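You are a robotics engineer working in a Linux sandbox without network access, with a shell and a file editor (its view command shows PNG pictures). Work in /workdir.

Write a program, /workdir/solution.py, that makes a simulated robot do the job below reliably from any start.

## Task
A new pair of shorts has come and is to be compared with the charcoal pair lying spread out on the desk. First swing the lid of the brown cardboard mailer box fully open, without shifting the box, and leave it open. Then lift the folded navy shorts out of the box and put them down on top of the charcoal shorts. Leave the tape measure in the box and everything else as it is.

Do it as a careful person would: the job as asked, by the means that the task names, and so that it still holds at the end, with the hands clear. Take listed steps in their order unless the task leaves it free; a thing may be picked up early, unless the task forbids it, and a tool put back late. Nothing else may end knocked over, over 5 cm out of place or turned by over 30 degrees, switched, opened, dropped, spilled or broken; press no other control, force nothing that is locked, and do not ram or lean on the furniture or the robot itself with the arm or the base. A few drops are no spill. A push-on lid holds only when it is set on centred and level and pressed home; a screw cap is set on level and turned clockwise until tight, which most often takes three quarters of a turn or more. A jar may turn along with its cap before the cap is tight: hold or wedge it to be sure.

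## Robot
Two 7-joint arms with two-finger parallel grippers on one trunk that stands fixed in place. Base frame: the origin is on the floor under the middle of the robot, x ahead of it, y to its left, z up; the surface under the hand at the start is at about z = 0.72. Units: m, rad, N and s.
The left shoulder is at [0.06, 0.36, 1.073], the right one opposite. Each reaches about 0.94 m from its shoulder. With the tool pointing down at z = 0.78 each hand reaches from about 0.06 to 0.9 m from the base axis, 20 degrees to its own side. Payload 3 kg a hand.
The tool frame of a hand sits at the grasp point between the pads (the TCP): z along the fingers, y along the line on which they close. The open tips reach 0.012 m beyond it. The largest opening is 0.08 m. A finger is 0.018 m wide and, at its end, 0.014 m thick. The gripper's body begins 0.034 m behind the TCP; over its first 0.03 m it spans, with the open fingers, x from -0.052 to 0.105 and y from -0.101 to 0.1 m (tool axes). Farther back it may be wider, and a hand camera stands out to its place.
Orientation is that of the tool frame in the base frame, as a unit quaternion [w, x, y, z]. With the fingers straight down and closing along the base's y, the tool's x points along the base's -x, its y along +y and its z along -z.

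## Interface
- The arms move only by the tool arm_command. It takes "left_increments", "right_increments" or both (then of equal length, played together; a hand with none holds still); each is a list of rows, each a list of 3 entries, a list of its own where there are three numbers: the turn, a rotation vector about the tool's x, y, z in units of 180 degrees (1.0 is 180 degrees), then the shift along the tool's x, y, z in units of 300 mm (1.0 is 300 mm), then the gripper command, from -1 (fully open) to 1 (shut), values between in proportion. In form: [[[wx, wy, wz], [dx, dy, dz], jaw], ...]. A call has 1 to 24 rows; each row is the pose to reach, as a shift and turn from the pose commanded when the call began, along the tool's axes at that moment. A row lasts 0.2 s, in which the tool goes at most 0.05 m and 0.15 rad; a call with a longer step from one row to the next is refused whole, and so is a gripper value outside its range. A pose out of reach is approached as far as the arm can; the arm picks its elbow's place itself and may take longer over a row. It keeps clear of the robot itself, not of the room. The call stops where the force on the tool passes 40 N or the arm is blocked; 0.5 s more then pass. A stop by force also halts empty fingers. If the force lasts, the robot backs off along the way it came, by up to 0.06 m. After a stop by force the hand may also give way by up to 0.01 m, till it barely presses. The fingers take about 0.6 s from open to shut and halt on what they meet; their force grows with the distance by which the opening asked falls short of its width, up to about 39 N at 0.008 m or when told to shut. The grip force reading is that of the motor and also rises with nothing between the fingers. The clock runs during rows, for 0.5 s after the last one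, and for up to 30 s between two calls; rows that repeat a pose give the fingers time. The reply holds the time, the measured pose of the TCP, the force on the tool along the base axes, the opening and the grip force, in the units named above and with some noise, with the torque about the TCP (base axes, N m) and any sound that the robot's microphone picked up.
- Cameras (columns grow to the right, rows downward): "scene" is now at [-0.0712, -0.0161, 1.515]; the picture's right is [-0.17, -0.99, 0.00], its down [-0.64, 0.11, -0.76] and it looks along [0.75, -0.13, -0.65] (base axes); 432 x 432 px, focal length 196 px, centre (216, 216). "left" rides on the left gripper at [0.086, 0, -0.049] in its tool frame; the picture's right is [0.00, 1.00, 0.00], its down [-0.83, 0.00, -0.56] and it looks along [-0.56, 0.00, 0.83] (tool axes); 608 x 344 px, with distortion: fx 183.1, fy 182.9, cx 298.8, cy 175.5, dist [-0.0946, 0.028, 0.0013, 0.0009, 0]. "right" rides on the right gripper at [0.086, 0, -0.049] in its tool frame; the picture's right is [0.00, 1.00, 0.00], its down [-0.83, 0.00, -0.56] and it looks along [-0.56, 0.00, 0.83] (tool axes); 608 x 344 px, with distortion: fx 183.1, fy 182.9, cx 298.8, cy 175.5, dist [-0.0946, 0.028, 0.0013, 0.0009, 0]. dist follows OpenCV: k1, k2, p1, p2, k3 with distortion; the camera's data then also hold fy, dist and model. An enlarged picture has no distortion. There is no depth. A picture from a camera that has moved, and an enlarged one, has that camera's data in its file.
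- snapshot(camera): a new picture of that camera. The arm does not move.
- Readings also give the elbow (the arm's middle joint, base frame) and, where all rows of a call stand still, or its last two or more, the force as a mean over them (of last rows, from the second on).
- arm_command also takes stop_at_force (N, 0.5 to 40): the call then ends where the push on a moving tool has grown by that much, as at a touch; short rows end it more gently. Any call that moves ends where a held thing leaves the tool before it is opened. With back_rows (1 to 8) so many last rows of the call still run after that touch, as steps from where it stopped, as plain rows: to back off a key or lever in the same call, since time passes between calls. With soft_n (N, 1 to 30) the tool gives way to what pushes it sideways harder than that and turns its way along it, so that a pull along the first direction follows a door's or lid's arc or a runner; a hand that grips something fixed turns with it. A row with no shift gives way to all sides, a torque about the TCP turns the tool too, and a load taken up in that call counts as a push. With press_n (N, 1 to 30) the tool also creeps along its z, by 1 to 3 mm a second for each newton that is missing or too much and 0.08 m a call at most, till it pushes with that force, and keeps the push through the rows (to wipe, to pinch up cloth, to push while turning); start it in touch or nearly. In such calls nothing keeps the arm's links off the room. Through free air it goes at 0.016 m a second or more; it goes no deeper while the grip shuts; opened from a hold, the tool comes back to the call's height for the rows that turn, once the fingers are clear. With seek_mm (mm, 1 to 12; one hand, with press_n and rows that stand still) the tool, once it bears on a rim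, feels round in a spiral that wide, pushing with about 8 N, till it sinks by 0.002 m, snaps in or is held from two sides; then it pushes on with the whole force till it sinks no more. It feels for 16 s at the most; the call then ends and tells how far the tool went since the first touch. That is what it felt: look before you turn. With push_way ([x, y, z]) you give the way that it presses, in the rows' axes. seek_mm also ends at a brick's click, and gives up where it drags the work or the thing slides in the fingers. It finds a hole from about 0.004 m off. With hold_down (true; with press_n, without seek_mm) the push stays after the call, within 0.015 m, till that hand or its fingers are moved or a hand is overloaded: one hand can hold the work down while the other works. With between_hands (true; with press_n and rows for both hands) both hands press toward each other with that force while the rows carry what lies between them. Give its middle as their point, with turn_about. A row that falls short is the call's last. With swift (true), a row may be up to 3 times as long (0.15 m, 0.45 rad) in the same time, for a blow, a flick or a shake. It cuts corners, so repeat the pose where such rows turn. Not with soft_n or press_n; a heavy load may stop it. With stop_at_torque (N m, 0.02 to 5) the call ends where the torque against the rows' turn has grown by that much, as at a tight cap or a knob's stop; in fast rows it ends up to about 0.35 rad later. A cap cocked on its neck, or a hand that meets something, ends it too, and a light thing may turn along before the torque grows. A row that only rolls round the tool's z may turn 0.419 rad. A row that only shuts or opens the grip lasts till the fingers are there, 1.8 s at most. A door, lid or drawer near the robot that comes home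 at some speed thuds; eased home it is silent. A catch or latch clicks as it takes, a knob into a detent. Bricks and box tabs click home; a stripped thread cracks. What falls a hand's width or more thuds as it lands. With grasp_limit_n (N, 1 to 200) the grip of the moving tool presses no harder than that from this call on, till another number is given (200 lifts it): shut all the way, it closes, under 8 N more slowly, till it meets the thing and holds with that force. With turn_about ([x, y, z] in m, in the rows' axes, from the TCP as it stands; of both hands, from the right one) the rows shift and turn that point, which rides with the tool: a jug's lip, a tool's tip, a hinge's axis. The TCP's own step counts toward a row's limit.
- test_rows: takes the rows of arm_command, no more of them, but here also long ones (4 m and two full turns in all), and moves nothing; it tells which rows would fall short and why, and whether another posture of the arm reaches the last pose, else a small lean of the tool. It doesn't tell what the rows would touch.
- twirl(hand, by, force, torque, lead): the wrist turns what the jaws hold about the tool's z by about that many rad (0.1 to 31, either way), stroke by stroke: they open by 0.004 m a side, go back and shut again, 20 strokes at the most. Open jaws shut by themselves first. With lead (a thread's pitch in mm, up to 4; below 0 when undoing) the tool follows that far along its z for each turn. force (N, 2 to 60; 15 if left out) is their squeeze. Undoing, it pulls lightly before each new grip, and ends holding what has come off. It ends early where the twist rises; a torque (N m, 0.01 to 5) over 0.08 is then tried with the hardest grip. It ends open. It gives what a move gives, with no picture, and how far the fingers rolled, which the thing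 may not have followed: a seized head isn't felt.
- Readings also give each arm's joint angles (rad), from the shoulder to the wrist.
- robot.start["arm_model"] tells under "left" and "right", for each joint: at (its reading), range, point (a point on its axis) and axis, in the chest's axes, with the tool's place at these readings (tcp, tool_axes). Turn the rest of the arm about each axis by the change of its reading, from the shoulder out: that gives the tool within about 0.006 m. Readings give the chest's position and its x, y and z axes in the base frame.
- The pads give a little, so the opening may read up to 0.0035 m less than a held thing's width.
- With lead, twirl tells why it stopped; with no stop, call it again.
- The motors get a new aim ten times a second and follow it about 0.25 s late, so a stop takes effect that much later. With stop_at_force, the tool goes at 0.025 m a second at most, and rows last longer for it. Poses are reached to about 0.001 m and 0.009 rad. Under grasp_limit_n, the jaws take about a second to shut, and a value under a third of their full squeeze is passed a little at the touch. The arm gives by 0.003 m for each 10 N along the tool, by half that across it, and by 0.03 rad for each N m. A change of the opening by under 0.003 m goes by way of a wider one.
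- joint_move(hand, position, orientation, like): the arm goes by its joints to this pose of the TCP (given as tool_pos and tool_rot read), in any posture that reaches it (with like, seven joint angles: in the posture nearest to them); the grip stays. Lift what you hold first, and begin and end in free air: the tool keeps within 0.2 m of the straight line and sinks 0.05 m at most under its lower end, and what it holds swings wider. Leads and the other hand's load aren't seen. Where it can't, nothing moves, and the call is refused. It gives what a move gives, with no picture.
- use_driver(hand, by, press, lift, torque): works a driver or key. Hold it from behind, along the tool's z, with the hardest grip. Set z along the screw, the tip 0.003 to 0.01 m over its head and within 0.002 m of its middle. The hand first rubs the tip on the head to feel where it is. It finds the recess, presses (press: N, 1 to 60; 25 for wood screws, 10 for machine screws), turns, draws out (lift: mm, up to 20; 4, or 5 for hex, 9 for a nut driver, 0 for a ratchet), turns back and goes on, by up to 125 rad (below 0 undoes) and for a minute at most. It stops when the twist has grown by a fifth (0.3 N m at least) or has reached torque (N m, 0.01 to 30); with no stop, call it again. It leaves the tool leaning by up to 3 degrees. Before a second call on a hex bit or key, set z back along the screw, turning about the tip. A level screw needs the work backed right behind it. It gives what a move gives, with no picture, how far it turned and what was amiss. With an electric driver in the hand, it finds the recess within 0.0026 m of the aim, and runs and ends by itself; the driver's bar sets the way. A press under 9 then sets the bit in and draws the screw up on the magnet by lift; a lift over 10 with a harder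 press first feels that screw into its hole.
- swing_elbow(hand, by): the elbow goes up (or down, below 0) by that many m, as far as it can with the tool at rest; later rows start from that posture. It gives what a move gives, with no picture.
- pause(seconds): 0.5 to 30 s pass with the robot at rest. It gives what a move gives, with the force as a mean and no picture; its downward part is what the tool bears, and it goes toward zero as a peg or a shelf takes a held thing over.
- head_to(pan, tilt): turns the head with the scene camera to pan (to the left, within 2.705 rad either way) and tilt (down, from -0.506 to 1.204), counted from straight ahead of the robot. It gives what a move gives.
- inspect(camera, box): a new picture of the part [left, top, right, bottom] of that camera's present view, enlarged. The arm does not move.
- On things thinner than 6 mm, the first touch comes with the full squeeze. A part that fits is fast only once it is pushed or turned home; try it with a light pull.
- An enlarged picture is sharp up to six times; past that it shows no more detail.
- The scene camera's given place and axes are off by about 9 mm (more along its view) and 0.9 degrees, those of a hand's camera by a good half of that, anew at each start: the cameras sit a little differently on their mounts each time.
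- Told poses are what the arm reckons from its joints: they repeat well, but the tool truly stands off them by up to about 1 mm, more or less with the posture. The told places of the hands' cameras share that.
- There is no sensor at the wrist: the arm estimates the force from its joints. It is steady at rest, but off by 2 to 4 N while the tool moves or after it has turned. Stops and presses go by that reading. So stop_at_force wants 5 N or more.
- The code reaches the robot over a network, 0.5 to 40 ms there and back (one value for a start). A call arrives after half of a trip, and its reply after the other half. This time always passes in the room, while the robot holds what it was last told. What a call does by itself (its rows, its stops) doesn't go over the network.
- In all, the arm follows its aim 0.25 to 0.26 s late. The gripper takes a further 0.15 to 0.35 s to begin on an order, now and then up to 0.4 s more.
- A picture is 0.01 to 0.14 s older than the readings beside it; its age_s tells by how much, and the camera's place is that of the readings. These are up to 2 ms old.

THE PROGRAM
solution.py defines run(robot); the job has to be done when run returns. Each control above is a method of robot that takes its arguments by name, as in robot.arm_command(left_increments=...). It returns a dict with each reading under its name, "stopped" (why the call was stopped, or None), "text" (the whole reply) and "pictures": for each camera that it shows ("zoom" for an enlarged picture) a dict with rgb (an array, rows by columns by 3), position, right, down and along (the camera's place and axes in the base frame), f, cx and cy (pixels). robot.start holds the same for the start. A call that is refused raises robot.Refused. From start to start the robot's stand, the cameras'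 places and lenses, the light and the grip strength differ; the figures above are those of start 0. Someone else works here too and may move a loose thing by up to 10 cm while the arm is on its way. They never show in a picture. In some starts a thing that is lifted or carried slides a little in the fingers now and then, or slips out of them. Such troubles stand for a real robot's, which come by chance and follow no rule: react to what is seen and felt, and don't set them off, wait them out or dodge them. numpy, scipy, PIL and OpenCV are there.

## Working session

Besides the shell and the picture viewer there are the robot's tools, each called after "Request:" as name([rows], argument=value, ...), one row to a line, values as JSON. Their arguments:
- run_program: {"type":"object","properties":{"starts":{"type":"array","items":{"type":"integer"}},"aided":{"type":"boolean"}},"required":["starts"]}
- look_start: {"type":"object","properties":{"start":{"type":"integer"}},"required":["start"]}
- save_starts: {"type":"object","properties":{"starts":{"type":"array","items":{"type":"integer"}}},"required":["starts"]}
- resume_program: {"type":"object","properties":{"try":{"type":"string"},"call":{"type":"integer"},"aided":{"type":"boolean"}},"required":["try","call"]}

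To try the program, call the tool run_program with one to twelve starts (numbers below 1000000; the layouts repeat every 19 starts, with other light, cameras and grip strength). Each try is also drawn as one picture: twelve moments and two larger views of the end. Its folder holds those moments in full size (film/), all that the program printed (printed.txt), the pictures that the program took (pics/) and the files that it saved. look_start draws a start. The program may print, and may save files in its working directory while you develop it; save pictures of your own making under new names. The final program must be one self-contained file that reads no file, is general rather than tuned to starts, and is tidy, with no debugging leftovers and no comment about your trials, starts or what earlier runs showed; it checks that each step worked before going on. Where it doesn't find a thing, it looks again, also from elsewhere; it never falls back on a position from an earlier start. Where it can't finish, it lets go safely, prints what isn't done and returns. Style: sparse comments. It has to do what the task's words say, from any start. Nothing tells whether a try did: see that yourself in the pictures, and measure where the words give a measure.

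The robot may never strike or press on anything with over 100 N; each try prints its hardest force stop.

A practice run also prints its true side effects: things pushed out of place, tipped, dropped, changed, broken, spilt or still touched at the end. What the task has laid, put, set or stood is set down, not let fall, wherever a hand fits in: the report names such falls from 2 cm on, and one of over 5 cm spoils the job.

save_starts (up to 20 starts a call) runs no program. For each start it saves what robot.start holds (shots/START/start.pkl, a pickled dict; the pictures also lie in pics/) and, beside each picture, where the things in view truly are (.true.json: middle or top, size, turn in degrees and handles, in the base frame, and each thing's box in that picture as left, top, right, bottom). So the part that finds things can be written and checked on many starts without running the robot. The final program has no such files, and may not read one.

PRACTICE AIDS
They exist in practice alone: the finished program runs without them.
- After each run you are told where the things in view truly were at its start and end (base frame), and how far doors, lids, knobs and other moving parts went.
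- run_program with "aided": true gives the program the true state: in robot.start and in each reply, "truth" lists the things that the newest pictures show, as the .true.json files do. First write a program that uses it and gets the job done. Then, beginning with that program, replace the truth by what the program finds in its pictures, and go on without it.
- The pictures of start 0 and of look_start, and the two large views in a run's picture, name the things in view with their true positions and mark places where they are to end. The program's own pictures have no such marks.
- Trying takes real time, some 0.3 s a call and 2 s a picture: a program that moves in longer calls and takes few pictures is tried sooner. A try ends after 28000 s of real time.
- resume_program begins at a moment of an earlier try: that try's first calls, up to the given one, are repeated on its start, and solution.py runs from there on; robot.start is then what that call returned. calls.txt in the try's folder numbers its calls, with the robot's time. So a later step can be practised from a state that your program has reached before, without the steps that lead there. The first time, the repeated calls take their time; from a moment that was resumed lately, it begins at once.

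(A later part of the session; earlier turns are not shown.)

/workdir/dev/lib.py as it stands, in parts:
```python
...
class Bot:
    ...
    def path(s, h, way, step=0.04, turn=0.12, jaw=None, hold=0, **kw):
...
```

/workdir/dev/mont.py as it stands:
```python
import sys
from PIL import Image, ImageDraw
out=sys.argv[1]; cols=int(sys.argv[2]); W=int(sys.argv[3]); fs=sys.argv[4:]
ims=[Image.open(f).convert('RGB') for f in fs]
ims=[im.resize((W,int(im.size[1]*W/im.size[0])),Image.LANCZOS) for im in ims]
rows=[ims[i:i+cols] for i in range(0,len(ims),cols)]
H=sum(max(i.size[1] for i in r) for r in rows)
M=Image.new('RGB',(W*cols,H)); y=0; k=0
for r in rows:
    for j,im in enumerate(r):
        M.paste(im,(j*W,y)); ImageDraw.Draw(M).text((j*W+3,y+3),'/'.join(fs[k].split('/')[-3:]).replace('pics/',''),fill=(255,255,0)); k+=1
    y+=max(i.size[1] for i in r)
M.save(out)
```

View /workdir/pics/m.png

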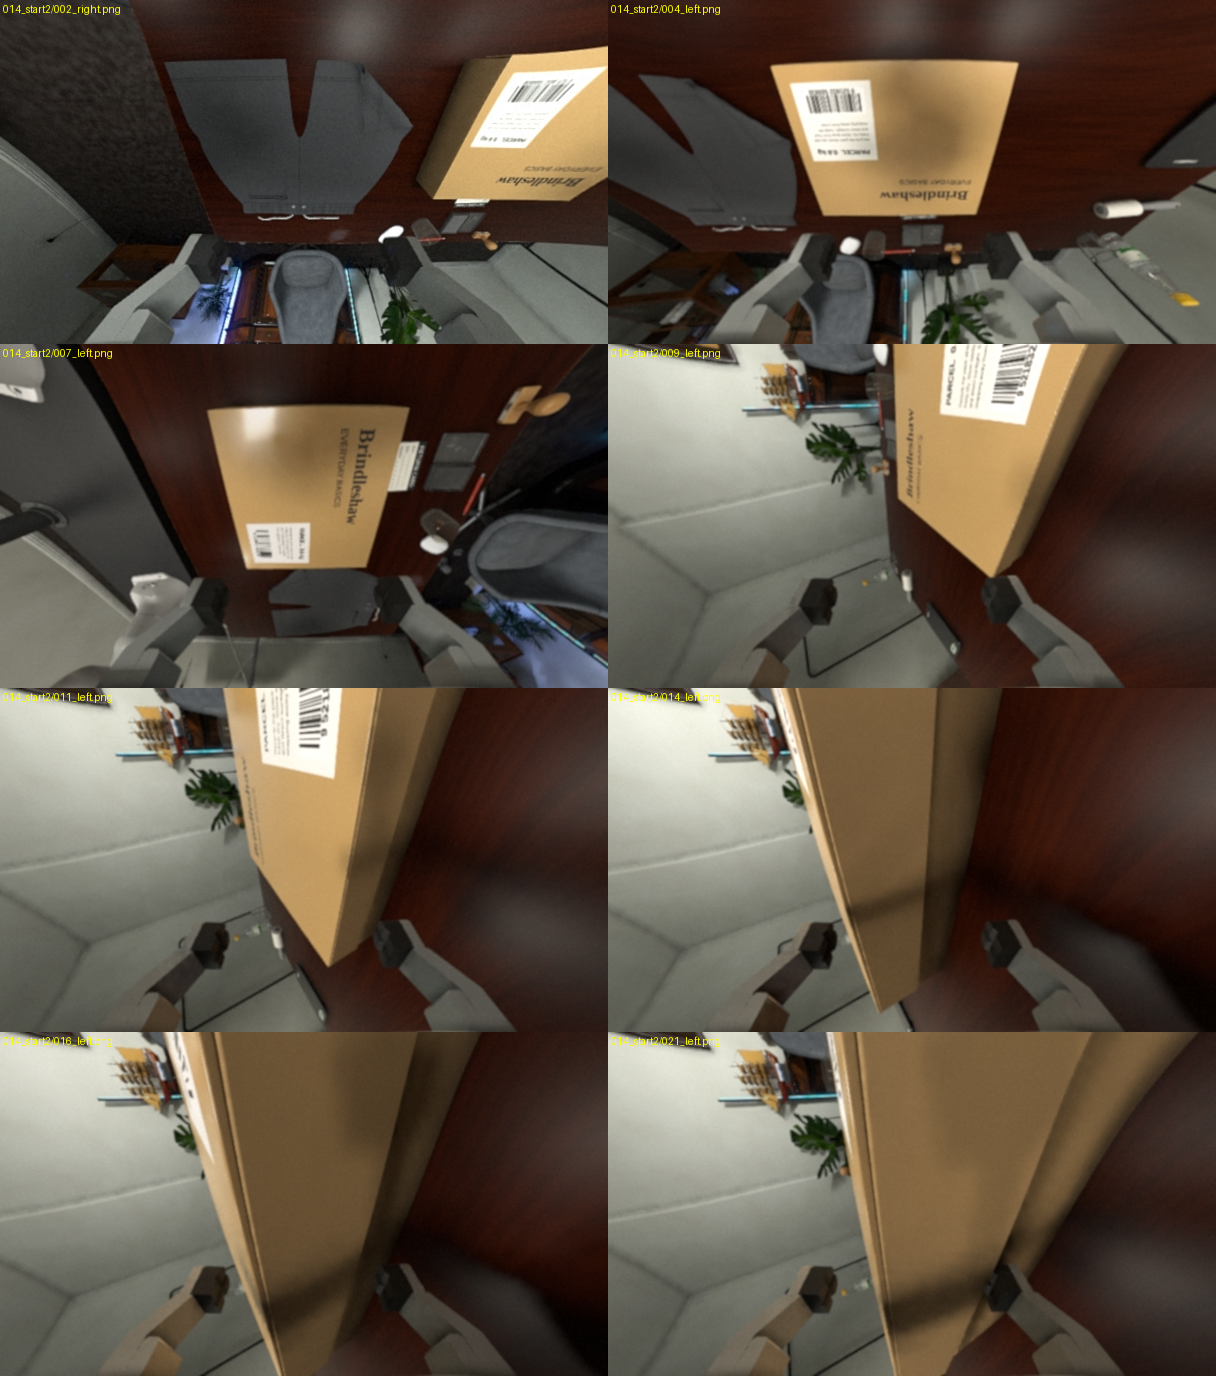

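```bash
cd /workdir; cat runs/014_start2/pics/004_left.json; echo; cat runs/014_start2/pics/000_scene.json; echo
cat > dev/io_.py <<'E'
import json, glob, numpy as np, cv2
def load(path):
    j = json.load(open(path[:-4] + '.json'))
    pic = {k: (np.array(v, float) if isinstance(v, list) else v) for k, v in j.items()}
    pic['rgb'] = cv2.imread(path)[:, :, ::-1].copy()
    return pic
def pics(run, cam=''):
    return [load(p) for p in sorted(glob.glob(f'/workdir/runs/{run}/pics/*{cam}.png'))]
PIV = {0: (0.82, 0.05), 1: (0.77, 0.0), 2: (0.77, 0.05)}
def pivot(n):
    n %= 19
    return PIV[2 if n == 18 else n % 3]
E
python3 - <<'E'
import sys; sys.path.insert(0,'dev')
from io_ import *
p=pics('014_start2','left')[1]
print({k:v for k,v in p.items() if k!='rgb'})
for s in (1,2,3,4):
  p=pics(f'014_start{s}','left')[1]
  im=p['rgb']
  col=im[50:75,330].astype(int)
  print(s,col[:,1].tolist())
  print(s,im[205:230,240,1].tolist())
E
```

```text
{"position": [0.4145, 0.0704, 1.1496], "right": [0.0002, 1.0, 0.0027], "down": [0.8274, -0.0017, 0.5616], "along": [0.5616, 0.0022, -0.8274], "f": 183.1, "cx": 298.8, "cy": 175.5, "fy": 182.9, "dist": [-0.0946, 0.028, 0.0013, 0.0009, 0], "model": "radial", "age_s": 0.042}
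{"position": [-0.0769, -0.0213, 1.507], "right": [-0.2385, -0.9711, 0.0], "down": [-0.6947, 0.1706, -0.6988], "along": [0.6786, -0.1667, -0.7153], "f": 188.6, "cx": 216.0, "cy": 216.0, "age_s": 0.024}
{'position': array([0.4145, 0.0704, 1.1496]), 'right': array([2.0e-04, 1.0e+00, 2.7e-03]), 'down': array([ 0.8274, -0.0017,  0.5616]), 'along': array([ 0.5616,  0.0022, -0.8274]), 'f': 183.1, 'cx': 298.8, 'cy': 175.5, 'fy': 182.9, 'dist': array([-0.0946,  0.028 ,  0.0013,  0.0009,  0.    ]), 'model': 'radial', 'age_s': 0.042}
1 [30, 30, 29, 28, 27, 27, 24, 25, 25, 22, 22, 20, 19, 27, 54, 86, 105, 112, 114, 113, 111, 111, 112, 110, 110]
1 [133, 133, 134, 134, 133, 134, 132, 132, 131, 131, 133, 134, 131, 109, 65, 26, 13, 13, 15, 14, 12, 13, 14, 16, 15]
2 [33, 33, 31, 31, 32, 31, 30, 29, 38, 70, 109, 137, 149, 152, 150, 148, 149, 148, 147, 146, 146, 144, 144, 144, 142]
2 [157, 155, 154, 154, 154, 155, 154, 154, 153, 141, 102, 49, 20, 19, 21, 21, 20, 22, 21, 19, 19, 19, 21, 22, 21]
3 [34, 35, 35, 33, 33, 34, 32, 30, 29, 28, 29, 29, 29, 27, 47, 88, 123, 141, 143, 141, 142, 143, 142, 143, 142]
3 [154, 154, 154, 153, 151, 152, 152, 152, 154, 152, 105, 48, 16, 19, 19, 18, 16, 18, 17, 17, 17, 18, 19, 19, 18]
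4 [31, 37, 38, 35, 29, 29, 33, 30, 34, 35, 28, 20, 23, 32, 54, 82, 105, 128, 139, 141, 140, 136, 134, 135, 139]
4 [153, 154, 154, 153, 151, 149, 153, 150, 148, 152, 150, 151, 149, 126, 90, 51, 22, 19, 19, 15, 17, 19, 17, 17, 17]
```

```bash
cd /workdir; cat > dev/see.py <<'E'
import cv2
import numpy as np
from scipy.optimize import least_squares
from scipy.spatial.transform import Rotation

DESK = 0.72
# The mailer, in its own frame: origin under the middle of the hinge, x away from the front.
DEPTH, WIDTH, RIM, CARD = 0.34, 0.40, 0.815, 0.003
LEDGE, FLAP = 0.0045, 0.05
BODY = np.array([[-DEPTH, -WIDTH / 2, DESK], [0, WIDTH / 2, RIM]])
LID = np.array([[-DEPTH - LEDGE, -WIDTH / 2, RIM], [0, WIDTH / 2, RIM + CARD]])
LIP = np.array([[-DEPTH - LEDGE, -WIDTH / 2, RIM - FLAP], [-DEPTH - LEDGE + CARD, WIDTH / 2, RIM]])
HINGE = np.array([0, 0, RIM])


def turn(axis, angle):
    return Rotation.from_euler(axis, angle).as_matrix()


class View:
    """A picture with its camera; fix is a turn and shift of the camera on its mount."""

    def __init__(self, pic, fix=np.zeros(6)):
        self.pic = pic
        self.rgb = pic['rgb']
        told = np.column_stack([pic['right'], pic['down'], pic['along']])
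        self.origin = pic['position'] + told @ fix[3:]
        self.axes = told @ Rotation.from_rotvec(fix[:3]).as_matrix()
        self.K = np.array([[pic['f'], 0, pic['cx']], [0, pic.get('fy', pic['f']), pic['cy']], [0, 0, 1.0]])
        self.dist = np.array(pic.get('dist', np.zeros(5)), float)

    def project(self, points):
        c = (np.atleast_2d(points) - self.origin) @ self.axes
        x, y = (c[:, :2] / np.maximum(c[:, 2:], 1e-3)).T
        k1, k2, p1, p2, k3 = self.dist
        r2 = x * x + y * y
        g = 1 + r2 * (k1 + r2 * (k2 + r2 * k3))
        u = x * g + 2 * p1 * x * y + p2 * (r2 + 2 * x * x)
        v = y * g + p1 * (r2 + 2 * y * y) + 2 * p2 * x * y
        return np.column_stack([u, v]) * np.diag(self.K)[:2] + self.K[:2, 2] - 0.5

    def rays(self, pixels):
        xy = cv2.undistortPointsIter(np.reshape(pixels + 0.5, (-1, 1, 2)), self.K, self.dist, None, None,
                                     (cv2.TERM_CRITERIA_COUNT, 20, 0)).reshape(-1, 2)
        return np.column_stack([xy, np.ones(len(xy))]) @ self.axes.T

    def inside(self, pixels, margin=0):
        size = np.array(self.rgb.shape[1::-1])
        return np.all((pixels >= margin) & (pixels <= size - 1 - margin), axis=-1)

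    def sample(self, image, pixels):
        pixels = pixels.astype(np.float32)
        return cv2.remap(image.astype(np.float32), pixels[..., 0], pixels[..., 1], cv2.INTER_LINEAR,
                         borderMode=cv2.BORDER_REPLICATE)


def tints(rgb):
    """Brightness, redness and yellowness."""
    r, g, b = np.moveaxis(np.asarray(rgb, np.float32) + 2, -1, 0)
    return g, np.log(r / g), np.log(g / b)


def is_card(rgb):
    level, red, yellow = tints(rgb)
    return (level > 30) & (red > 0.05) & (red < 0.45) & (yellow > 0.2) & (yellow < 0.9) & (yellow > 0.85 * red)


class Box:
    def __init__(self, x, y, yaw=0.0, lid=0.0, z=0.0):
        self.state = np.array([x, y, yaw, lid, z], float)
        self.yaw, self.lid = yaw, lid
        self.axes = turn('z', yaw)
        self.origin = np.array([x, y, z])
        lid_axes = self.axes @ turn('y', lid)
        swung = (lid_axes, self.origin + HINGE - lid_axes @ HINGE)
        self.parts = [(BODY, self.axes, self.origin), (LID, *swung), (LIP, *swung)]

    def point(self, x, y, z):
        return self.origin + self.axes @ [x, y, z]

    def local(self, points):
        return (points - self.origin) @ self.axes

    def covers(self, origin, rays):
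        hit = np.zeros(len(rays), bool)
        for span, axes, shift in self.parts:
            with np.errstate(divide='ignore', invalid='ignore'):
                t = (span - (origin - shift) @ axes)[:, :, None] / (axes.T @ rays.T)
            hit |= np.maximum(t.min(0).max(0), 0) < t.max(0).min(0)
        return hit

    def place(self, points, part):
        out = np.empty_like(points)
        for k, (_, axes, shift) in enumerate(self.parts):
            out[part == k] = points[part == k] @ axes.T + shift
        return out


def edge_samples():
    points, ways, part = [], [], []
    for k, span in enumerate((BODY, LID, LIP)):
        for axis in range(3):
            a, b = [i for i in range(3) if i != axis]
            for s in np.arange(span[0, axis] + 0.01, span[1, axis] - 0.009, 0.006):
                for p in span[:, a]:
                    for q in span[:, b]:
                        point = np.empty(3)
                        point[[axis, a, b]] = s, p, q
                        points.append(point)
                        ways.append(np.eye(3)[axis])
                        part.append(k)
    return np.array(points), np.array(ways), np.array(part)


EDGE_POINTS, EDGE_WAYS, EDGE_PART = edge_samples()


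def finger_zone(view, pixels):
    x, y = ((pixels - view.K[:2, 2]) / np.diag(view.K)[:2]).T
    return (y > 0.27) & (np.abs(x) > 0.33) & (np.abs(x) < 0.75 + 1.3 * (y - 0.27))


def outline(view, box, reach):
    """Pairs points of the box's expected outline with the card edges seen within reach pixels of them."""
    world = box.place(EDGE_POINTS, EDGE_PART)
    pixel = view.project(world)
    keep = view.inside(pixel, 6) & ((world - view.origin) @ view.axes[:, 2] > 0.03) & ~finger_zone(view, pixel)
    index, pixel = np.flatnonzero(keep), pixel[keep]
    if len(index) == 0:
        return index, pixel, pixel, 0
    way = view.project(box.place(EDGE_POINTS + 1e-3 * EDGE_WAYS, EDGE_PART)[index]) - pixel
    normal = way[:, ::-1] * [1, -1] / np.linalg.norm(way, axis=1, keepdims=True)
    ahead, behind = (box.covers(view.origin, view.rays(pixel + s * normal)) for s in (0.05, -0.05))
    normal[ahead] *= -1
    keep = ahead != behind
    index, pixel, normal = index[keep], pixel[keep], normal[keep]
    if len(index) == 0:
        return index, pixel, pixel, 0

    steps = np.arange(-reach - 5, reach + 5.1, 0.5)
    line = view.sample(view.rgb, pixel[:, None] + steps[:, None] * normal[:, None])
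    inner, outer = (line[:, :-16] + line[:, 2:-14]) / 2, (line[:, 14:-2] + line[:, 16:]) / 2
    sharp = np.linalg.norm(line[:, 6:-10] - line[:, 10:-6], axis=2)
    score = sharp * (is_card(inner) & ~is_card(outer))
    best, rows = score.argmax(1), np.arange(len(index))
    inner, outer = inner[rows, best], outer[rows, best]
    contrast = inner - outer
    window = line[rows[:, None], best[:, None] + np.arange(2, 15)]
    share = np.einsum('nkc,nc->nk', window - outer[:, None], contrast) / (np.sum(contrast ** 2, 1, keepdims=True) + 1e-6)
    offset = steps[best + 2] - 0.25 + 0.5 * share.sum(1)
    seen = pixel + offset[:, None] * normal
    keep = (score[rows, best] > 12) & view.inside(seen, 4)
    return index[keep], seen[keep], normal[keep], len(index)


def miss(view, box, edges):
    index, seen, normal, _ = edges
    return np.sum((view.project(box.place(EDGE_POINTS[index], EDGE_PART[index])) - seen) * normal, 1)
E
cat > dev/t1.py <<'E'
import sys; sys.path.insert(0,'/workdir/dev')
from io_ import *; from see import *
import see
np.set_printoptions(precision=2,suppress=True,linewidth=200)
for s in range(1,9):
    P=pics(f'014_start{s}','left')[1:7]
    box=Box(*pivot(s)); fix=np.zeros(6); bias=0
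    for reach in (14,4,3):
        E=[outline(View(p,fix),box,reach) for p in P]
        def res(x):
            return np.concatenate([miss(View(p,x[:6]),box,e)+x[6] for p,e in list(zip(P,E))[:5]])
        r=least_squares(res,np.r_[fix,bias],loss='cauchy',f_scale=0.5 if reach<10 else 2,x_scale=[.01]*3+[.005]*3+[1])
        fix=r.x[:6]; bias=r.x[6]
    print(s,np.degrees(fix[:3]),fix[3:]*1000,round(bias,2))
    for p,e in zip(P,E):
        m=miss(View(p,fix),box,e)+bias
        key=[(EDGE_PART[i],)+tuple(np.round(np.where(EDGE_WAYS[i]>0,9,EDGE_POINTS[i]),4)) for i in e[0]]
        out=[]
        for k in sorted(set(key)):
            mm=m[[q==k for q in key]]
            if len(mm)>6: out.append(f"{k[0]}({k[1]:g},{k[2]:g},{k[3]:g}):{np.median(mm):.2f}")
        if s<4: print('   ',len(e[0]),e[3],'mad %.2f'%np.median(abs(m)),' '.join(out))
E
python3 dev/t1.py
```

```text
1 [ 0.03 -0.83 -0.28] [-4.73 -4.25 -0.17] 1.09
    250 250 mad 0.33 1(0,9,0.818):-0.08 1(9,-0.2,0.818):-0.34 1(9,0.2,0.818):-0.44 2(-0.3445,9,0.765):0.34
    249 260 mad 0.22 0(-0.34,0.2,9):0.10 0(0,0.2,9):-0.54 0(9,0.2,0.72):-0.11 1(-0.3445,9,0.818):0.19 1(0,9,0.818):-0.16 1(9,-0.2,0.818):0.36
    164 164 mad 0.30 0(-0.34,9,0.72):1.72 1(0,9,0.818):-0.12 1(9,0.2,0.818):0.24
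    136 157 mad 0.13 0(-0.34,9,0.72):0.10 1(0,9,0.818):-0.01 1(9,0.2,0.818):0.06
    116 167 mad 0.37 0(-0.34,9,0.72):0.02 1(0,9,0.818):-0.01 1(9,0.2,0.818):-0.48
    113 132 mad 0.69 0(-0.34,9,0.72):-2.04 1(0,9,0.818):-0.28 1(9,0.2,0.818):-0.92
2 [-0.64 -0.08  0.38] [-0.09  0.15  0.25] 0.63
    250 250 mad 0.27 1(0,9,0.818):-0.21 1(9,-0.2,0.818):-0.25 1(9,0.2,0.818):-0.75 2(-0.3445,9,0.765):0.23
    253 263 mad 0.22 0(-0.34,0.2,9):0.02 0(0,0.2,9):-0.92 0(9,0.2,0.72):-0.16 1(-0.3445,9,0.818):0.03 1(0,9,0.818):-0.22 1(9,-0.2,0.818):0.39
    164 164 mad 0.16 0(-0.34,9,0.72):0.66 1(0,9,0.818):0.12 1(9,0.2,0.818):0.08
    143 160 mad 0.13 0(-0.34,9,0.72):-0.07 1(0,9,0.818):0.09 1(9,0.2,0.818):-0.00
    105 162 mad 0.29 0(-0.34,9,0.72):0.09 1(0,9,0.818):-0.00 1(9,0.2,0.818):-0.34
    102 135 mad 0.59 0(-0.34,9,0.72):-1.84 1(0,9,0.818):0.03 1(9,0.2,0.818):-0.66
3 [ 0.27  0.42 -0.19] [ 1.3   2.56 -4.61] -0.09
    250 250 mad 0.23 1(0,9,0.818):-0.02 1(9,-0.2,0.818):-0.40 1(9,0.2,0.818):-0.30 2(-0.3445,9,0.765):-0.09
    252 263 mad 0.25 0(-0.34,0.2,9):1.06 0(0,0.2,9):0.27 0(9,0.2,0.72):0.56 1(-0.3445,9,0.818):0.08 1(0,9,0.818):-0.29 1(9,-0.2,0.818):0.10
    166 166 mad 0.17 0(-0.34,9,0.72):0.28 1(0,9,0.818):-0.04 1(9,0.2,0.818):0.21
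    149 163 mad 0.20 0(-0.34,9,0.72):-0.07 1(0,9,0.818):-0.32 1(9,0.2,0.818):-0.03
    106 161 mad 0.28 0(-0.34,9,0.72):0.02 1(0,9,0.818):0.28 1(9,0.2,0.818):0.03
    98 141 mad 0.32 0(-0.34,9,0.72):-0.58 1(0,9,0.818):0.27 1(9,0.2,0.818):-0.18
4 [ 0.04 -0.3  -0.06] [ 8.88 -4.56 -0.56] 0.98
5 [0.34 0.15 0.13] [ 2.66 -1.02 -9.26] -0.0
6 [-0.46 -0.33 -0.02] [-0.34  1.65  3.18] 0.74
7 [ 0.36 -0.19  0.36] [-4.98 -6.14  3.06] 0.05
8 [ 0.2  -0.14 -0.3 ] [  1.93  -6.31 -13.85] 0.58
```

```bash
cd /workdir; cat > dev/t2.py <<'E'
import sys; sys.path.insert(0,'/workdir/dev')
from io_ import *; from see import *
import see
np.set_printoptions(precision=2,suppress=True,linewidth=200)
D=[]
for s in range(1,9):
    P=pics(f'014_start{s}','left')[1:6]
    box=Box(*pivot(s)); fix=np.zeros(6); bias=0
    for reach in (14,4,3):
        E=[outline(View(p,fix),box,reach) for p in P]
        def res(x):
            return np.concatenate([miss(View(p,x[:6]),box,e)+x[6] for p,e in list(zip(P,E))[:5]])
        r=least_squares(res,np.r_[fix,bias],loss='cauchy',f_scale=0.5 if reach<10 else 2,x_scale=[.01]*3+[.005]*3+[1])
        fix=r.x[:6]; bias=r.x[6]
    D.append((P,E,box,np.r_[fix,bias,0]))
def pts(g):
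    Q=EDGE_POINTS.copy(); fixed=EDGE_WAYS==0
    for k,ax,val,i in [(1,1,0.2,0),(1,1,-0.2,1),(1,0,0,2),(1,2,0.818,3),(1,0,-0.3445,4),(2,0,-0.3445,4),(2,2,0.765,5),(0,0,-0.34,6),(0,1,0.2,7),(0,0,0,8)]:
        m=(EDGE_PART==k)&fixed[:,ax]&np.isclose(EDGE_POINTS[:,ax],val); Q[m,ax]+=g[i]*1e-3
    return Q
for usef in (0,1):
  def res(x):
    Q=pts(x[:9]); out=[x[:9]*0.3]
    for j,(P,E,box,_) in enumerate(D):
        y=x[9+8*j:17+8*j]
        for p,e in zip(P,E):
            q=dict(p,f=p['f']*(1+y[7]*usef),fy=p['fy']*(1+y[7]*usef))
            out.append(np.sum((View(q,y[:6]).project(box.place(Q[e[0]],EDGE_PART[e[0]]))-e[1])*e[2],1)+y[6])
    return np.concatenate(out)
  r=least_squares(res,np.r_[np.zeros(9),np.concatenate([d[3] for d in D])],loss='cauchy',f_scale=0.5,x_scale=[1]*9+([.01]*3+[.005]*3+[1,.01])*8,max_nfev=30)
  print('cost',r.cost,'lidL lidR lidback lidtop front flapbot wall bodyL bodyback',r.x[:9])
  for j in range(8):
    y=r.x[9+8*j:17+8*j]; print(np.degrees(y[:3]),y[3:6]*1e3,y[6].round(2),(y[7]*100).round(2))
E
python3 dev/t2.py
```

```text
cost 438.37815638698567 lidL lidR lidback lidtop front flapbot wall bodyL bodyback [ 2.13 -1.1   2.63  0.43  0.24 -0.32  0.53 -0.06  9.81]
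[ 0.19 -0.56 -0.28] [-6.09 -2.66  1.95] 0.23 -3.07
[-0.59  0.07  0.35] [-0.79  0.73  2.58] -0.18 -21.01
[ 0.39  0.58 -0.2 ] [ 0.59  3.53 -1.54] -1.04 13.31
[0.31 0.06 0.  ] [ 7.14 -2.38  2.92] -0.09 -93.69
[0.4  0.33 0.13] [ 2.16 -0.49 -5.5 ] -1.1 5.99
[-0.39 -0.18 -0.04] [-0.92  2.34  5.92] -0.15 -103.46
[0.48 0.01 0.43] [-5.35 -5.44  7.25] -1.16 -68.81
[ 0.3   0.07 -0.38] [  0.76  -5.24 -11.42] -0.24 -79.78
cost 425.58293298772287 lidL lidR lidback lidtop front flapbot wall bodyL bodyback [ 2.12 -1.03  2.66  0.56  0.3  -0.42  0.66  0.08  9.06]
[ 0.24 -0.56 -0.28] [-6.1  -2.29  2.76] 0.18 -0.16
[-0.52  0.05  0.35] [-0.7   1.32  3.87] -0.23 -0.29
[ 0.75  0.49 -0.17] [1.37 6.31 4.22] -1.0 -1.51
[ 0.15  0.07 -0.02] [ 7.14 -3.98  1.06] -0.39 0.82
[0.38 0.36 0.13] [ 1.92 -0.71 -5.82] -1.19 0.18
[-0.16 -0.26 -0.04] [-0.36  4.3   9.63] -0.09 -1.06
[ 0.69 -0.06  0.43] [-4.89 -3.81 10.7 ] -1.11 -0.99
[ 0.17  0.14 -0.38] [  0.21  -6.34 -13.54] -0.38 0.68
```

```bash
cd /workdir; python3 - <<'E'
s=open('dev/see.py').read()
s=s.replace("""    inner, outer = inner[rows, best], outer[rows, best]
    contrast = inner - outer
    window = line[rows[:, None], best[:, None] + np.arange(2, 15)]
""","""    light = view.sample((view.rgb / 255.0) ** GAMMA, pixel[:, None] + steps[:, None] * normal[:, None])
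    window = light[rows[:, None], best[:, None] + np.arange(17)]
    inner, outer, window = window[:, :3].mean(1), window[:, -3:].mean(1), window[:, 2:-2]
    contrast = inner - outer
""").replace("+ 1e-6)\n    offset","+ 1e-12)\n    offset").replace("DESK = 0.72\n","DESK = 0.72\nGAMMA = 2.2\n")
open('dev/see.py','w').write(s)
E
python3 dev/t1.py; python3 dev/t2.py
```

```text
1 [ 0.06 -0.8  -0.25] [-4.8  -4.21 -0.02] 0.66
    250 250 mad 0.22 1(0,9,0.818):0.01 1(9,-0.2,0.818):-0.18 1(9,0.2,0.818):-0.54 2(-0.3445,9,0.765):0.24
    249 260 mad 0.24 0(-0.34,0.2,9):0.04 0(0,0.2,9):-0.49 0(9,0.2,0.72):0.07 1(-0.3445,9,0.818):0.26 1(0,9,0.818):-0.29 1(9,-0.2,0.818):0.32
    164 164 mad 0.34 0(-0.34,9,0.72):1.72 1(0,9,0.818):-0.15 1(9,0.2,0.818):0.29
    136 157 mad 0.12 0(-0.34,9,0.72):0.05 1(0,9,0.818):-0.11 1(9,0.2,0.818):0.01
    116 167 mad 0.41 0(-0.34,9,0.72):0.14 1(0,9,0.818):-0.12 1(9,0.2,0.818):-0.62
    113 132 mad 0.77 0(-0.34,9,0.72):-1.96 1(0,9,0.818):-0.34 1(9,0.2,0.818):-1.01
2 [-0.62 -0.07  0.4 ] [-0.04  0.14  0.37] 0.19
    250 250 mad 0.17 1(0,9,0.818):-0.11 1(9,-0.2,0.818):-0.09 1(9,0.2,0.818):-0.70 2(-0.3445,9,0.765):0.18
    252 263 mad 0.18 0(-0.34,0.2,9):-0.06 0(0,0.2,9):-0.84 0(9,0.2,0.72):0.05 1(-0.3445,9,0.818):0.07 1(0,9,0.818):-0.18 1(9,-0.2,0.818):0.35
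    164 164 mad 0.17 0(-0.34,9,0.72):0.72 1(0,9,0.818):0.04 1(9,0.2,0.818):0.16
    143 160 mad 0.11 0(-0.34,9,0.72):0.04 1(0,9,0.818):-0.01 1(9,0.2,0.818):-0.05
    106 162 mad 0.42 0(-0.34,9,0.72):0.34 1(0,9,0.818):-0.15 1(9,0.2,0.818):-0.53
    104 135 mad 0.68 0(-0.34,9,0.72):-1.80 1(0,9,0.818):-0.11 1(9,0.2,0.818):-0.81
3 [ 0.29  0.4  -0.17] [ 1.51  2.56 -4.61] -0.35
    250 250 mad 0.25 1(0,9,0.818):0.06 1(9,-0.2,0.818):-0.27 1(9,0.2,0.818):-0.31 2(-0.3445,9,0.765):-0.05
    251 263 mad 0.23 0(-0.34,0.2,9):1.20 0(0,0.2,9):0.44 0(9,0.2,0.72):0.82 1(-0.3445,9,0.818):0.12 1(0,9,0.818):-0.28 1(9,-0.2,0.818):0.05
    166 166 mad 0.20 0(-0.34,9,0.72):0.38 1(0,9,0.818):-0.04 1(9,0.2,0.818):0.29
    148 163 mad 0.21 0(-0.34,9,0.72):-0.04 1(0,9,0.818):-0.25 1(9,0.2,0.818):-0.03
    106 161 mad 0.25 0(-0.34,9,0.72):-0.02 1(0,9,0.818):0.08 1(9,0.2,0.818):-0.08
    98 141 mad 0.30 0(-0.34,9,0.72):-0.80 1(0,9,0.818):0.18 1(9,0.2,0.818):-0.26
4 [-0.06 -0.27 -0.08] [ 8.89 -5.67 -0.75] 0.56
5 [0.38 0.18 0.15] [ 2.69 -1.   -8.97] -0.43
6 [-0.46 -0.32 -0.02] [-0.31  1.64  3.11] 0.42
7 [ 0.4  -0.18  0.39] [-4.96 -6.28  3.37] -0.22
8 [ 0.24 -0.11 -0.28] [  2.06  -6.38 -13.56] 0.25
cost 426.58531112284646 lidL lidR lidback lidtop front flapbot wall bodyL bodyback [ 1.46 -0.76  2.14  0.85  0.28  0.02  1.02 -0.55 11.28]
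[ 0.12 -0.55 -0.29] [-6.41 -3.2   1.82] -0.06 -1187.77
[-0.66  0.09  0.35] [-1.08  0.18  2.63] -0.58 1443.38
[ 0.35  0.58 -0.2 ] [ 0.4   3.08 -1.74] -1.25 -16.93
[ 0.21  0.04 -0.01] [ 7.1  -3.35  3.06] -0.5 266.45
[0.34 0.33 0.15] [ 1.81 -1.13 -5.86] -1.36 -657.38
[-0.43 -0.16 -0.04] [-1.17  1.94  6.  ] -0.47 -634.19
[0.39 0.02 0.43] [-5.72 -6.24  6.63] -1.22 -3401.09
[ 0.22  0.06 -0.37] [  0.66  -6.12 -11.84] -0.35 1687.92
cost 410.3097810530961 lidL lidR lidback lidtop front flapbot wall bodyL bodyback [ 1.51 -0.7   2.24  1.02  0.33  0.03  1.14 -0.31 10.42]
[ 0.2  -0.54 -0.29] [-6.4 -2.6  3. ] -0.15 -0.23
[-0.54  0.07  0.35] [-0.91  1.13  4.55] -0.64 -0.46
[ 0.75  0.49 -0.17] [1.29 6.22 4.84] -1.24 -1.7
[ 0.11  0.1  -0.04] [ 6.73 -4.32  1.23] -0.76 0.73
[0.34 0.37 0.15] [ 1.5  -1.17 -6.02] -1.49 0.16
[-0.15 -0.25 -0.04] [-0.5   4.28 10.47] -0.42 -1.27
[0.68 0.14 0.5 ] [-6.82 -4.1  11.98] -1.19 -1.46
[ 0.08  0.14 -0.37] [ -0.03  -7.31 -14.29] -0.54 0.8
```

```bash
cd /workdir; cat >> dev/see.py <<'E'


def pixel_grid(view, step):
    h, w = view.rgb.shape[:2]
    u, v = np.meshgrid(np.arange(0, w, step), np.arange(0, h, step))
    return np.column_stack([u.ravel(), v.ravel()]).astype(float)


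def on_plane(view, pixels, z):
    rays = view.rays(pixels)
    return view.origin + rays * ((z - view.origin[2]) / np.minimum(rays[:, 2], -1e-6))[:, None]


def blobs(mask):
    """Connected patches, the largest first."""
    count, labels, stats, _ = cv2.connectedComponentsWithStats(mask.astype(np.uint8))
    return [labels == k for k in 1 + np.argsort(-stats[1:, cv2.CC_STAT_AREA])[:6]]


def tidy(mask, size=3):
    return cv2.morphologyEx(mask.astype(np.uint8), cv2.MORPH_OPEN, np.ones((size, size), np.uint8)) > 0


def pixels_of(mask):
    return np.argwhere(mask)[:, ::-1].astype(float)


def climb(score, start, steps, rounds=5):
    best, top, steps = np.array(start, float), score(start), np.array(steps, float)
    moves = [m for m in np.vstack([np.eye(len(best)), -np.eye(len(best))]) if np.any(m * steps)]
    for _ in range(rounds):
        better = True
        while better:
            better = False
            for move in moves:
                value = score(best + move * steps)
                if value > top:
                    best, top, better = best + move * steps, value, True
        steps /= 2
    return best, top


def rough_box(view, guess=None, steps=(0.03, 0.03, 0.08, 0, 0)):
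    """Fits the box to the card-coloured pixels; gives it and the share of it that shows card."""
    card = tidy(is_card(cv2.blur(view.rgb, (3, 3))))
    if guess is None:
        for patch in blobs(card):
            middle = np.median(on_plane(view, pixels_of(patch), RIM), axis=0)
            if 0.3 < middle[0] < 1.0 and abs(middle[1]) < 0.8:
                guess = Box(middle[0] + DEPTH / 2, middle[1])
                break
        else:
            return None, 0.0
    grid = pixel_grid(view, 4)
    grid = grid[~finger_zone(view, grid)]
    rays = view.rays(grid)
    u, v = grid.astype(int).T
    pale = view.rgb[v, u].min(1) > 110
    worth = np.where(card[v, u], 1.0, np.where(pale, -0.2, -1.0))
    state, _ = climb(lambda s: worth[Box(*s).covers(view.origin, rays)].sum(), guess.state, steps)
    covered = Box(*state).covers(view.origin, rays)
    return Box(*state), card[v, u][covered].mean() if covered.sum() > 50 else 0.0


class Tracker:
    """Follows the box through one hand camera's pictures and learns how that camera sits on its mount."""

    FIX_SPREAD = np.array([0.008, 0.008, 0.008, 0.005, 0.005, 0.007])
    STATE_SPREAD = np.array([0.0006, 0.0006, 0.002, 1.0, 0.0006])

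    def __init__(self):
        self.fix, self.bloom = np.zeros(6), 0.0
        self.pics, self.states, self.edges = [], [], []

    def view(self, pic):
        return View(pic, self.fix)

    def add(self, pic, guess, lid_free=False):
        """Gives the box as this picture shows it, or None if its outline doesn't fit."""
        saved = self.fix, self.bloom, list(self.pics), list(self.states), list(self.edges)
        self.pics.append(pic)
        self.states.append(guess.state)
        self.edges.append(None)
        for reach in (10, 4, 2):
            self.edges[-1] = outline(self.view(pic), Box(*self.states[-1]), reach)
            if len(self.edges[-1][0]) < 40:
                break
            self.adjust(guess.state, lid_free, reach / 4)
        else:
            box = Box(*self.states[-1])
            error = miss(self.view(pic), box, self.edges[-1]) + self.bloom
            self.quality = np.sum(np.abs(error) < 1.5) / self.edges[-1][3]
            if self.quality > 0.5:
                return box
        self.fix, self.bloom, self.pics, self.states, self.edges = saved
        return None

    def adjust(self, guess, lid_free, scale):
        before = np.array(self.states)
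        stayed = np.linalg.norm(np.diff(before[:, :2], axis=0), axis=1) < 0.02

        def soft(r, c):
            return np.sign(r) * c * np.sqrt(np.log1p((r / c) ** 2))

        def residuals(x):
            fix, bloom, states = x[:6], x[6], x[7:].reshape(-1, 5)
            out = [fix / self.FIX_SPREAD, [bloom / 0.5], states[:, 4] / 0.002]
            held = (states[:, 3] - np.r_[before[:-1, 3], guess[3]]) / 1e-4
            held[-1] *= 1e-4 if lid_free else 1
            drift = np.diff(states, axis=0)[stayed] / self.STATE_SPREAD
            out += [held, soft(drift.ravel(), 3), (states[:, :3] - before[:, :3]).ravel() / 0.1]
            for pic, state, edges in zip(self.pics, states, self.edges):
                out.append(soft(miss(View(pic, fix), Box(*state), edges) + bloom, scale) / 1.5)
            return np.concatenate(out)

        start = np.r_[self.fix, self.bloom, before.ravel()]
        x = least_squares(residuals, start, x_scale=np.r_[self.FIX_SPREAD, 1, np.full(before.size, 0.005)], max_nfev=12).x
        self.fix, self.bloom, self.states = x[:6], x[6], list(x[7:].reshape(-1, 5))
E
cat > dev/t3.py <<'E'
import sys,time; sys.path.insert(0,'/workdir/dev')
from io_ import *; from see import *
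np.set_printoptions(precision=1,suppress=True,linewidth=200)
for s in range(1,9):
    P=pics(f'014_start{s}','left')[:7]
    T=Tracker(); px,py=pivot(s); box=None; o=[]; t0=time.time()
    for k,p in enumerate(P):
        if k<4: g,q=rough_box(T.view(p),box)
        else: g=box
        if k==0: box=g; o.append('%s %.2f'%((g.state[:2]-[px,py])*1e3,q)); continue
        b=T.add(p,g)
        if b is None: o.append('None %.2f'%T.quality); continue
        box=b; w=b.point(-DEPTH,0.02,0.757)
        o.append('%s/%.2f'%((w-[px-DEPTH,py+0.02,0.757])*1e3,T.quality))
    print(s,' '.join(o),'%.1fs'%(time.time()-t0))
E
python3 dev/t3.py
```

```text
1 [ 6.4 10.8] 0.83 [4.  9.2 0.5]/0.95 [0.7 0.8 0.3]/0.96 [1.6 1.1 1.1]/0.99 [1.3 1.1 0.7]/0.86 [1.1 0.7 0.6]/0.64 [0.7 0.2 0.7]/0.85 2.7s
2 [-6.5 13.1] 0.74 [-1.3  0.8  0.2]/0.94 [ 0.3 -0.  -0. ]/0.95 [0.9 0.7 0.7]/1.00 [0.9 0.9 0.4]/0.89 [0.9 0.7 0.4]/0.54 [0.3 0.6 0.3]/0.73 2.5s
3 [ 2.2 -7.3] 0.81 [ 1.1 -3.  -0.4]/0.96 [-0.7 -0.  -0.3]/0.94 [ 0.1 -0.1  0.6]/1.00 [0.1 0.2 0.8]/0.90 [0.1 0.  0.6]/0.54 [-0.2 -0.3  0.5]/0.65 2.4s
4 [ 3.5 -3.6] 0.83 [ 5.2 -6.1  0.6]/0.96 [ 1.6 -0.1  0.2]/0.97 [2.3 0.3 0.6]/0.98 [2.2 0.3 0.5]/0.86 [ 2.4 -0.   0.5]/0.54 None 0.54 2.3s
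5 [ 2.7 -2.7] 0.82 [ 8.9 -3.8 -0.3]/0.95 [ 0.4 -1.  -0. ]/0.95 [ 1.2 -0.5  0.6]/0.99 [ 1.3 -0.4  0.1]/0.91 None 0.50 [ 1.  -0.6  0.1]/0.69 2.0s
6 [-14.    6.6] 0.84 [-3.9  2.5  0.4]/0.96 [-0.5  0.1  0.2]/0.95 [0.3 0.8 1.1]/1.00 [0.2 1.1 1. ]/0.85 None 0.49 [-0.   0.5  1.1]/0.68 2.2s
7 [2.8 2.8] 0.82 [7.6 4.  0.8]/0.99 [ 0.5 -2.1  0.1]/0.98 [ 1.  -1.2  0.8]/1.00 [ 0.2 -1.  -0.5]/0.87 [ 0.7 -1.4  0.1]/0.57 [ 0.5 -1.2  0.7]/0.81 2.8s
8 [11.1  4.7] 0.77 [12.6  0.5 -0.3]/0.98 [ 1.   0.6 -0. ]/0.99 [1.9 0.7 1. ]/1.00 [2.1 0.7 1.1]/0.90 [1.8 0.6 0.5]/0.58 [ 1.6 -0.1  0.6]/0.76 2.3s
```

```bash
cd /workdir; python3 dev/mont.py pics/m.png 3 520 $(ls runs/007_start0/pics/*.png | tail -4 | head -2) $(ls runs/012_start0/pics/*.png | tail -9 | head -1) $(ls runs/012_start0/pics/*.png | tail -5 | head -3) $(ls runs/013_start0/pics/*.png | tail -10)
```

```text
(no output)
```

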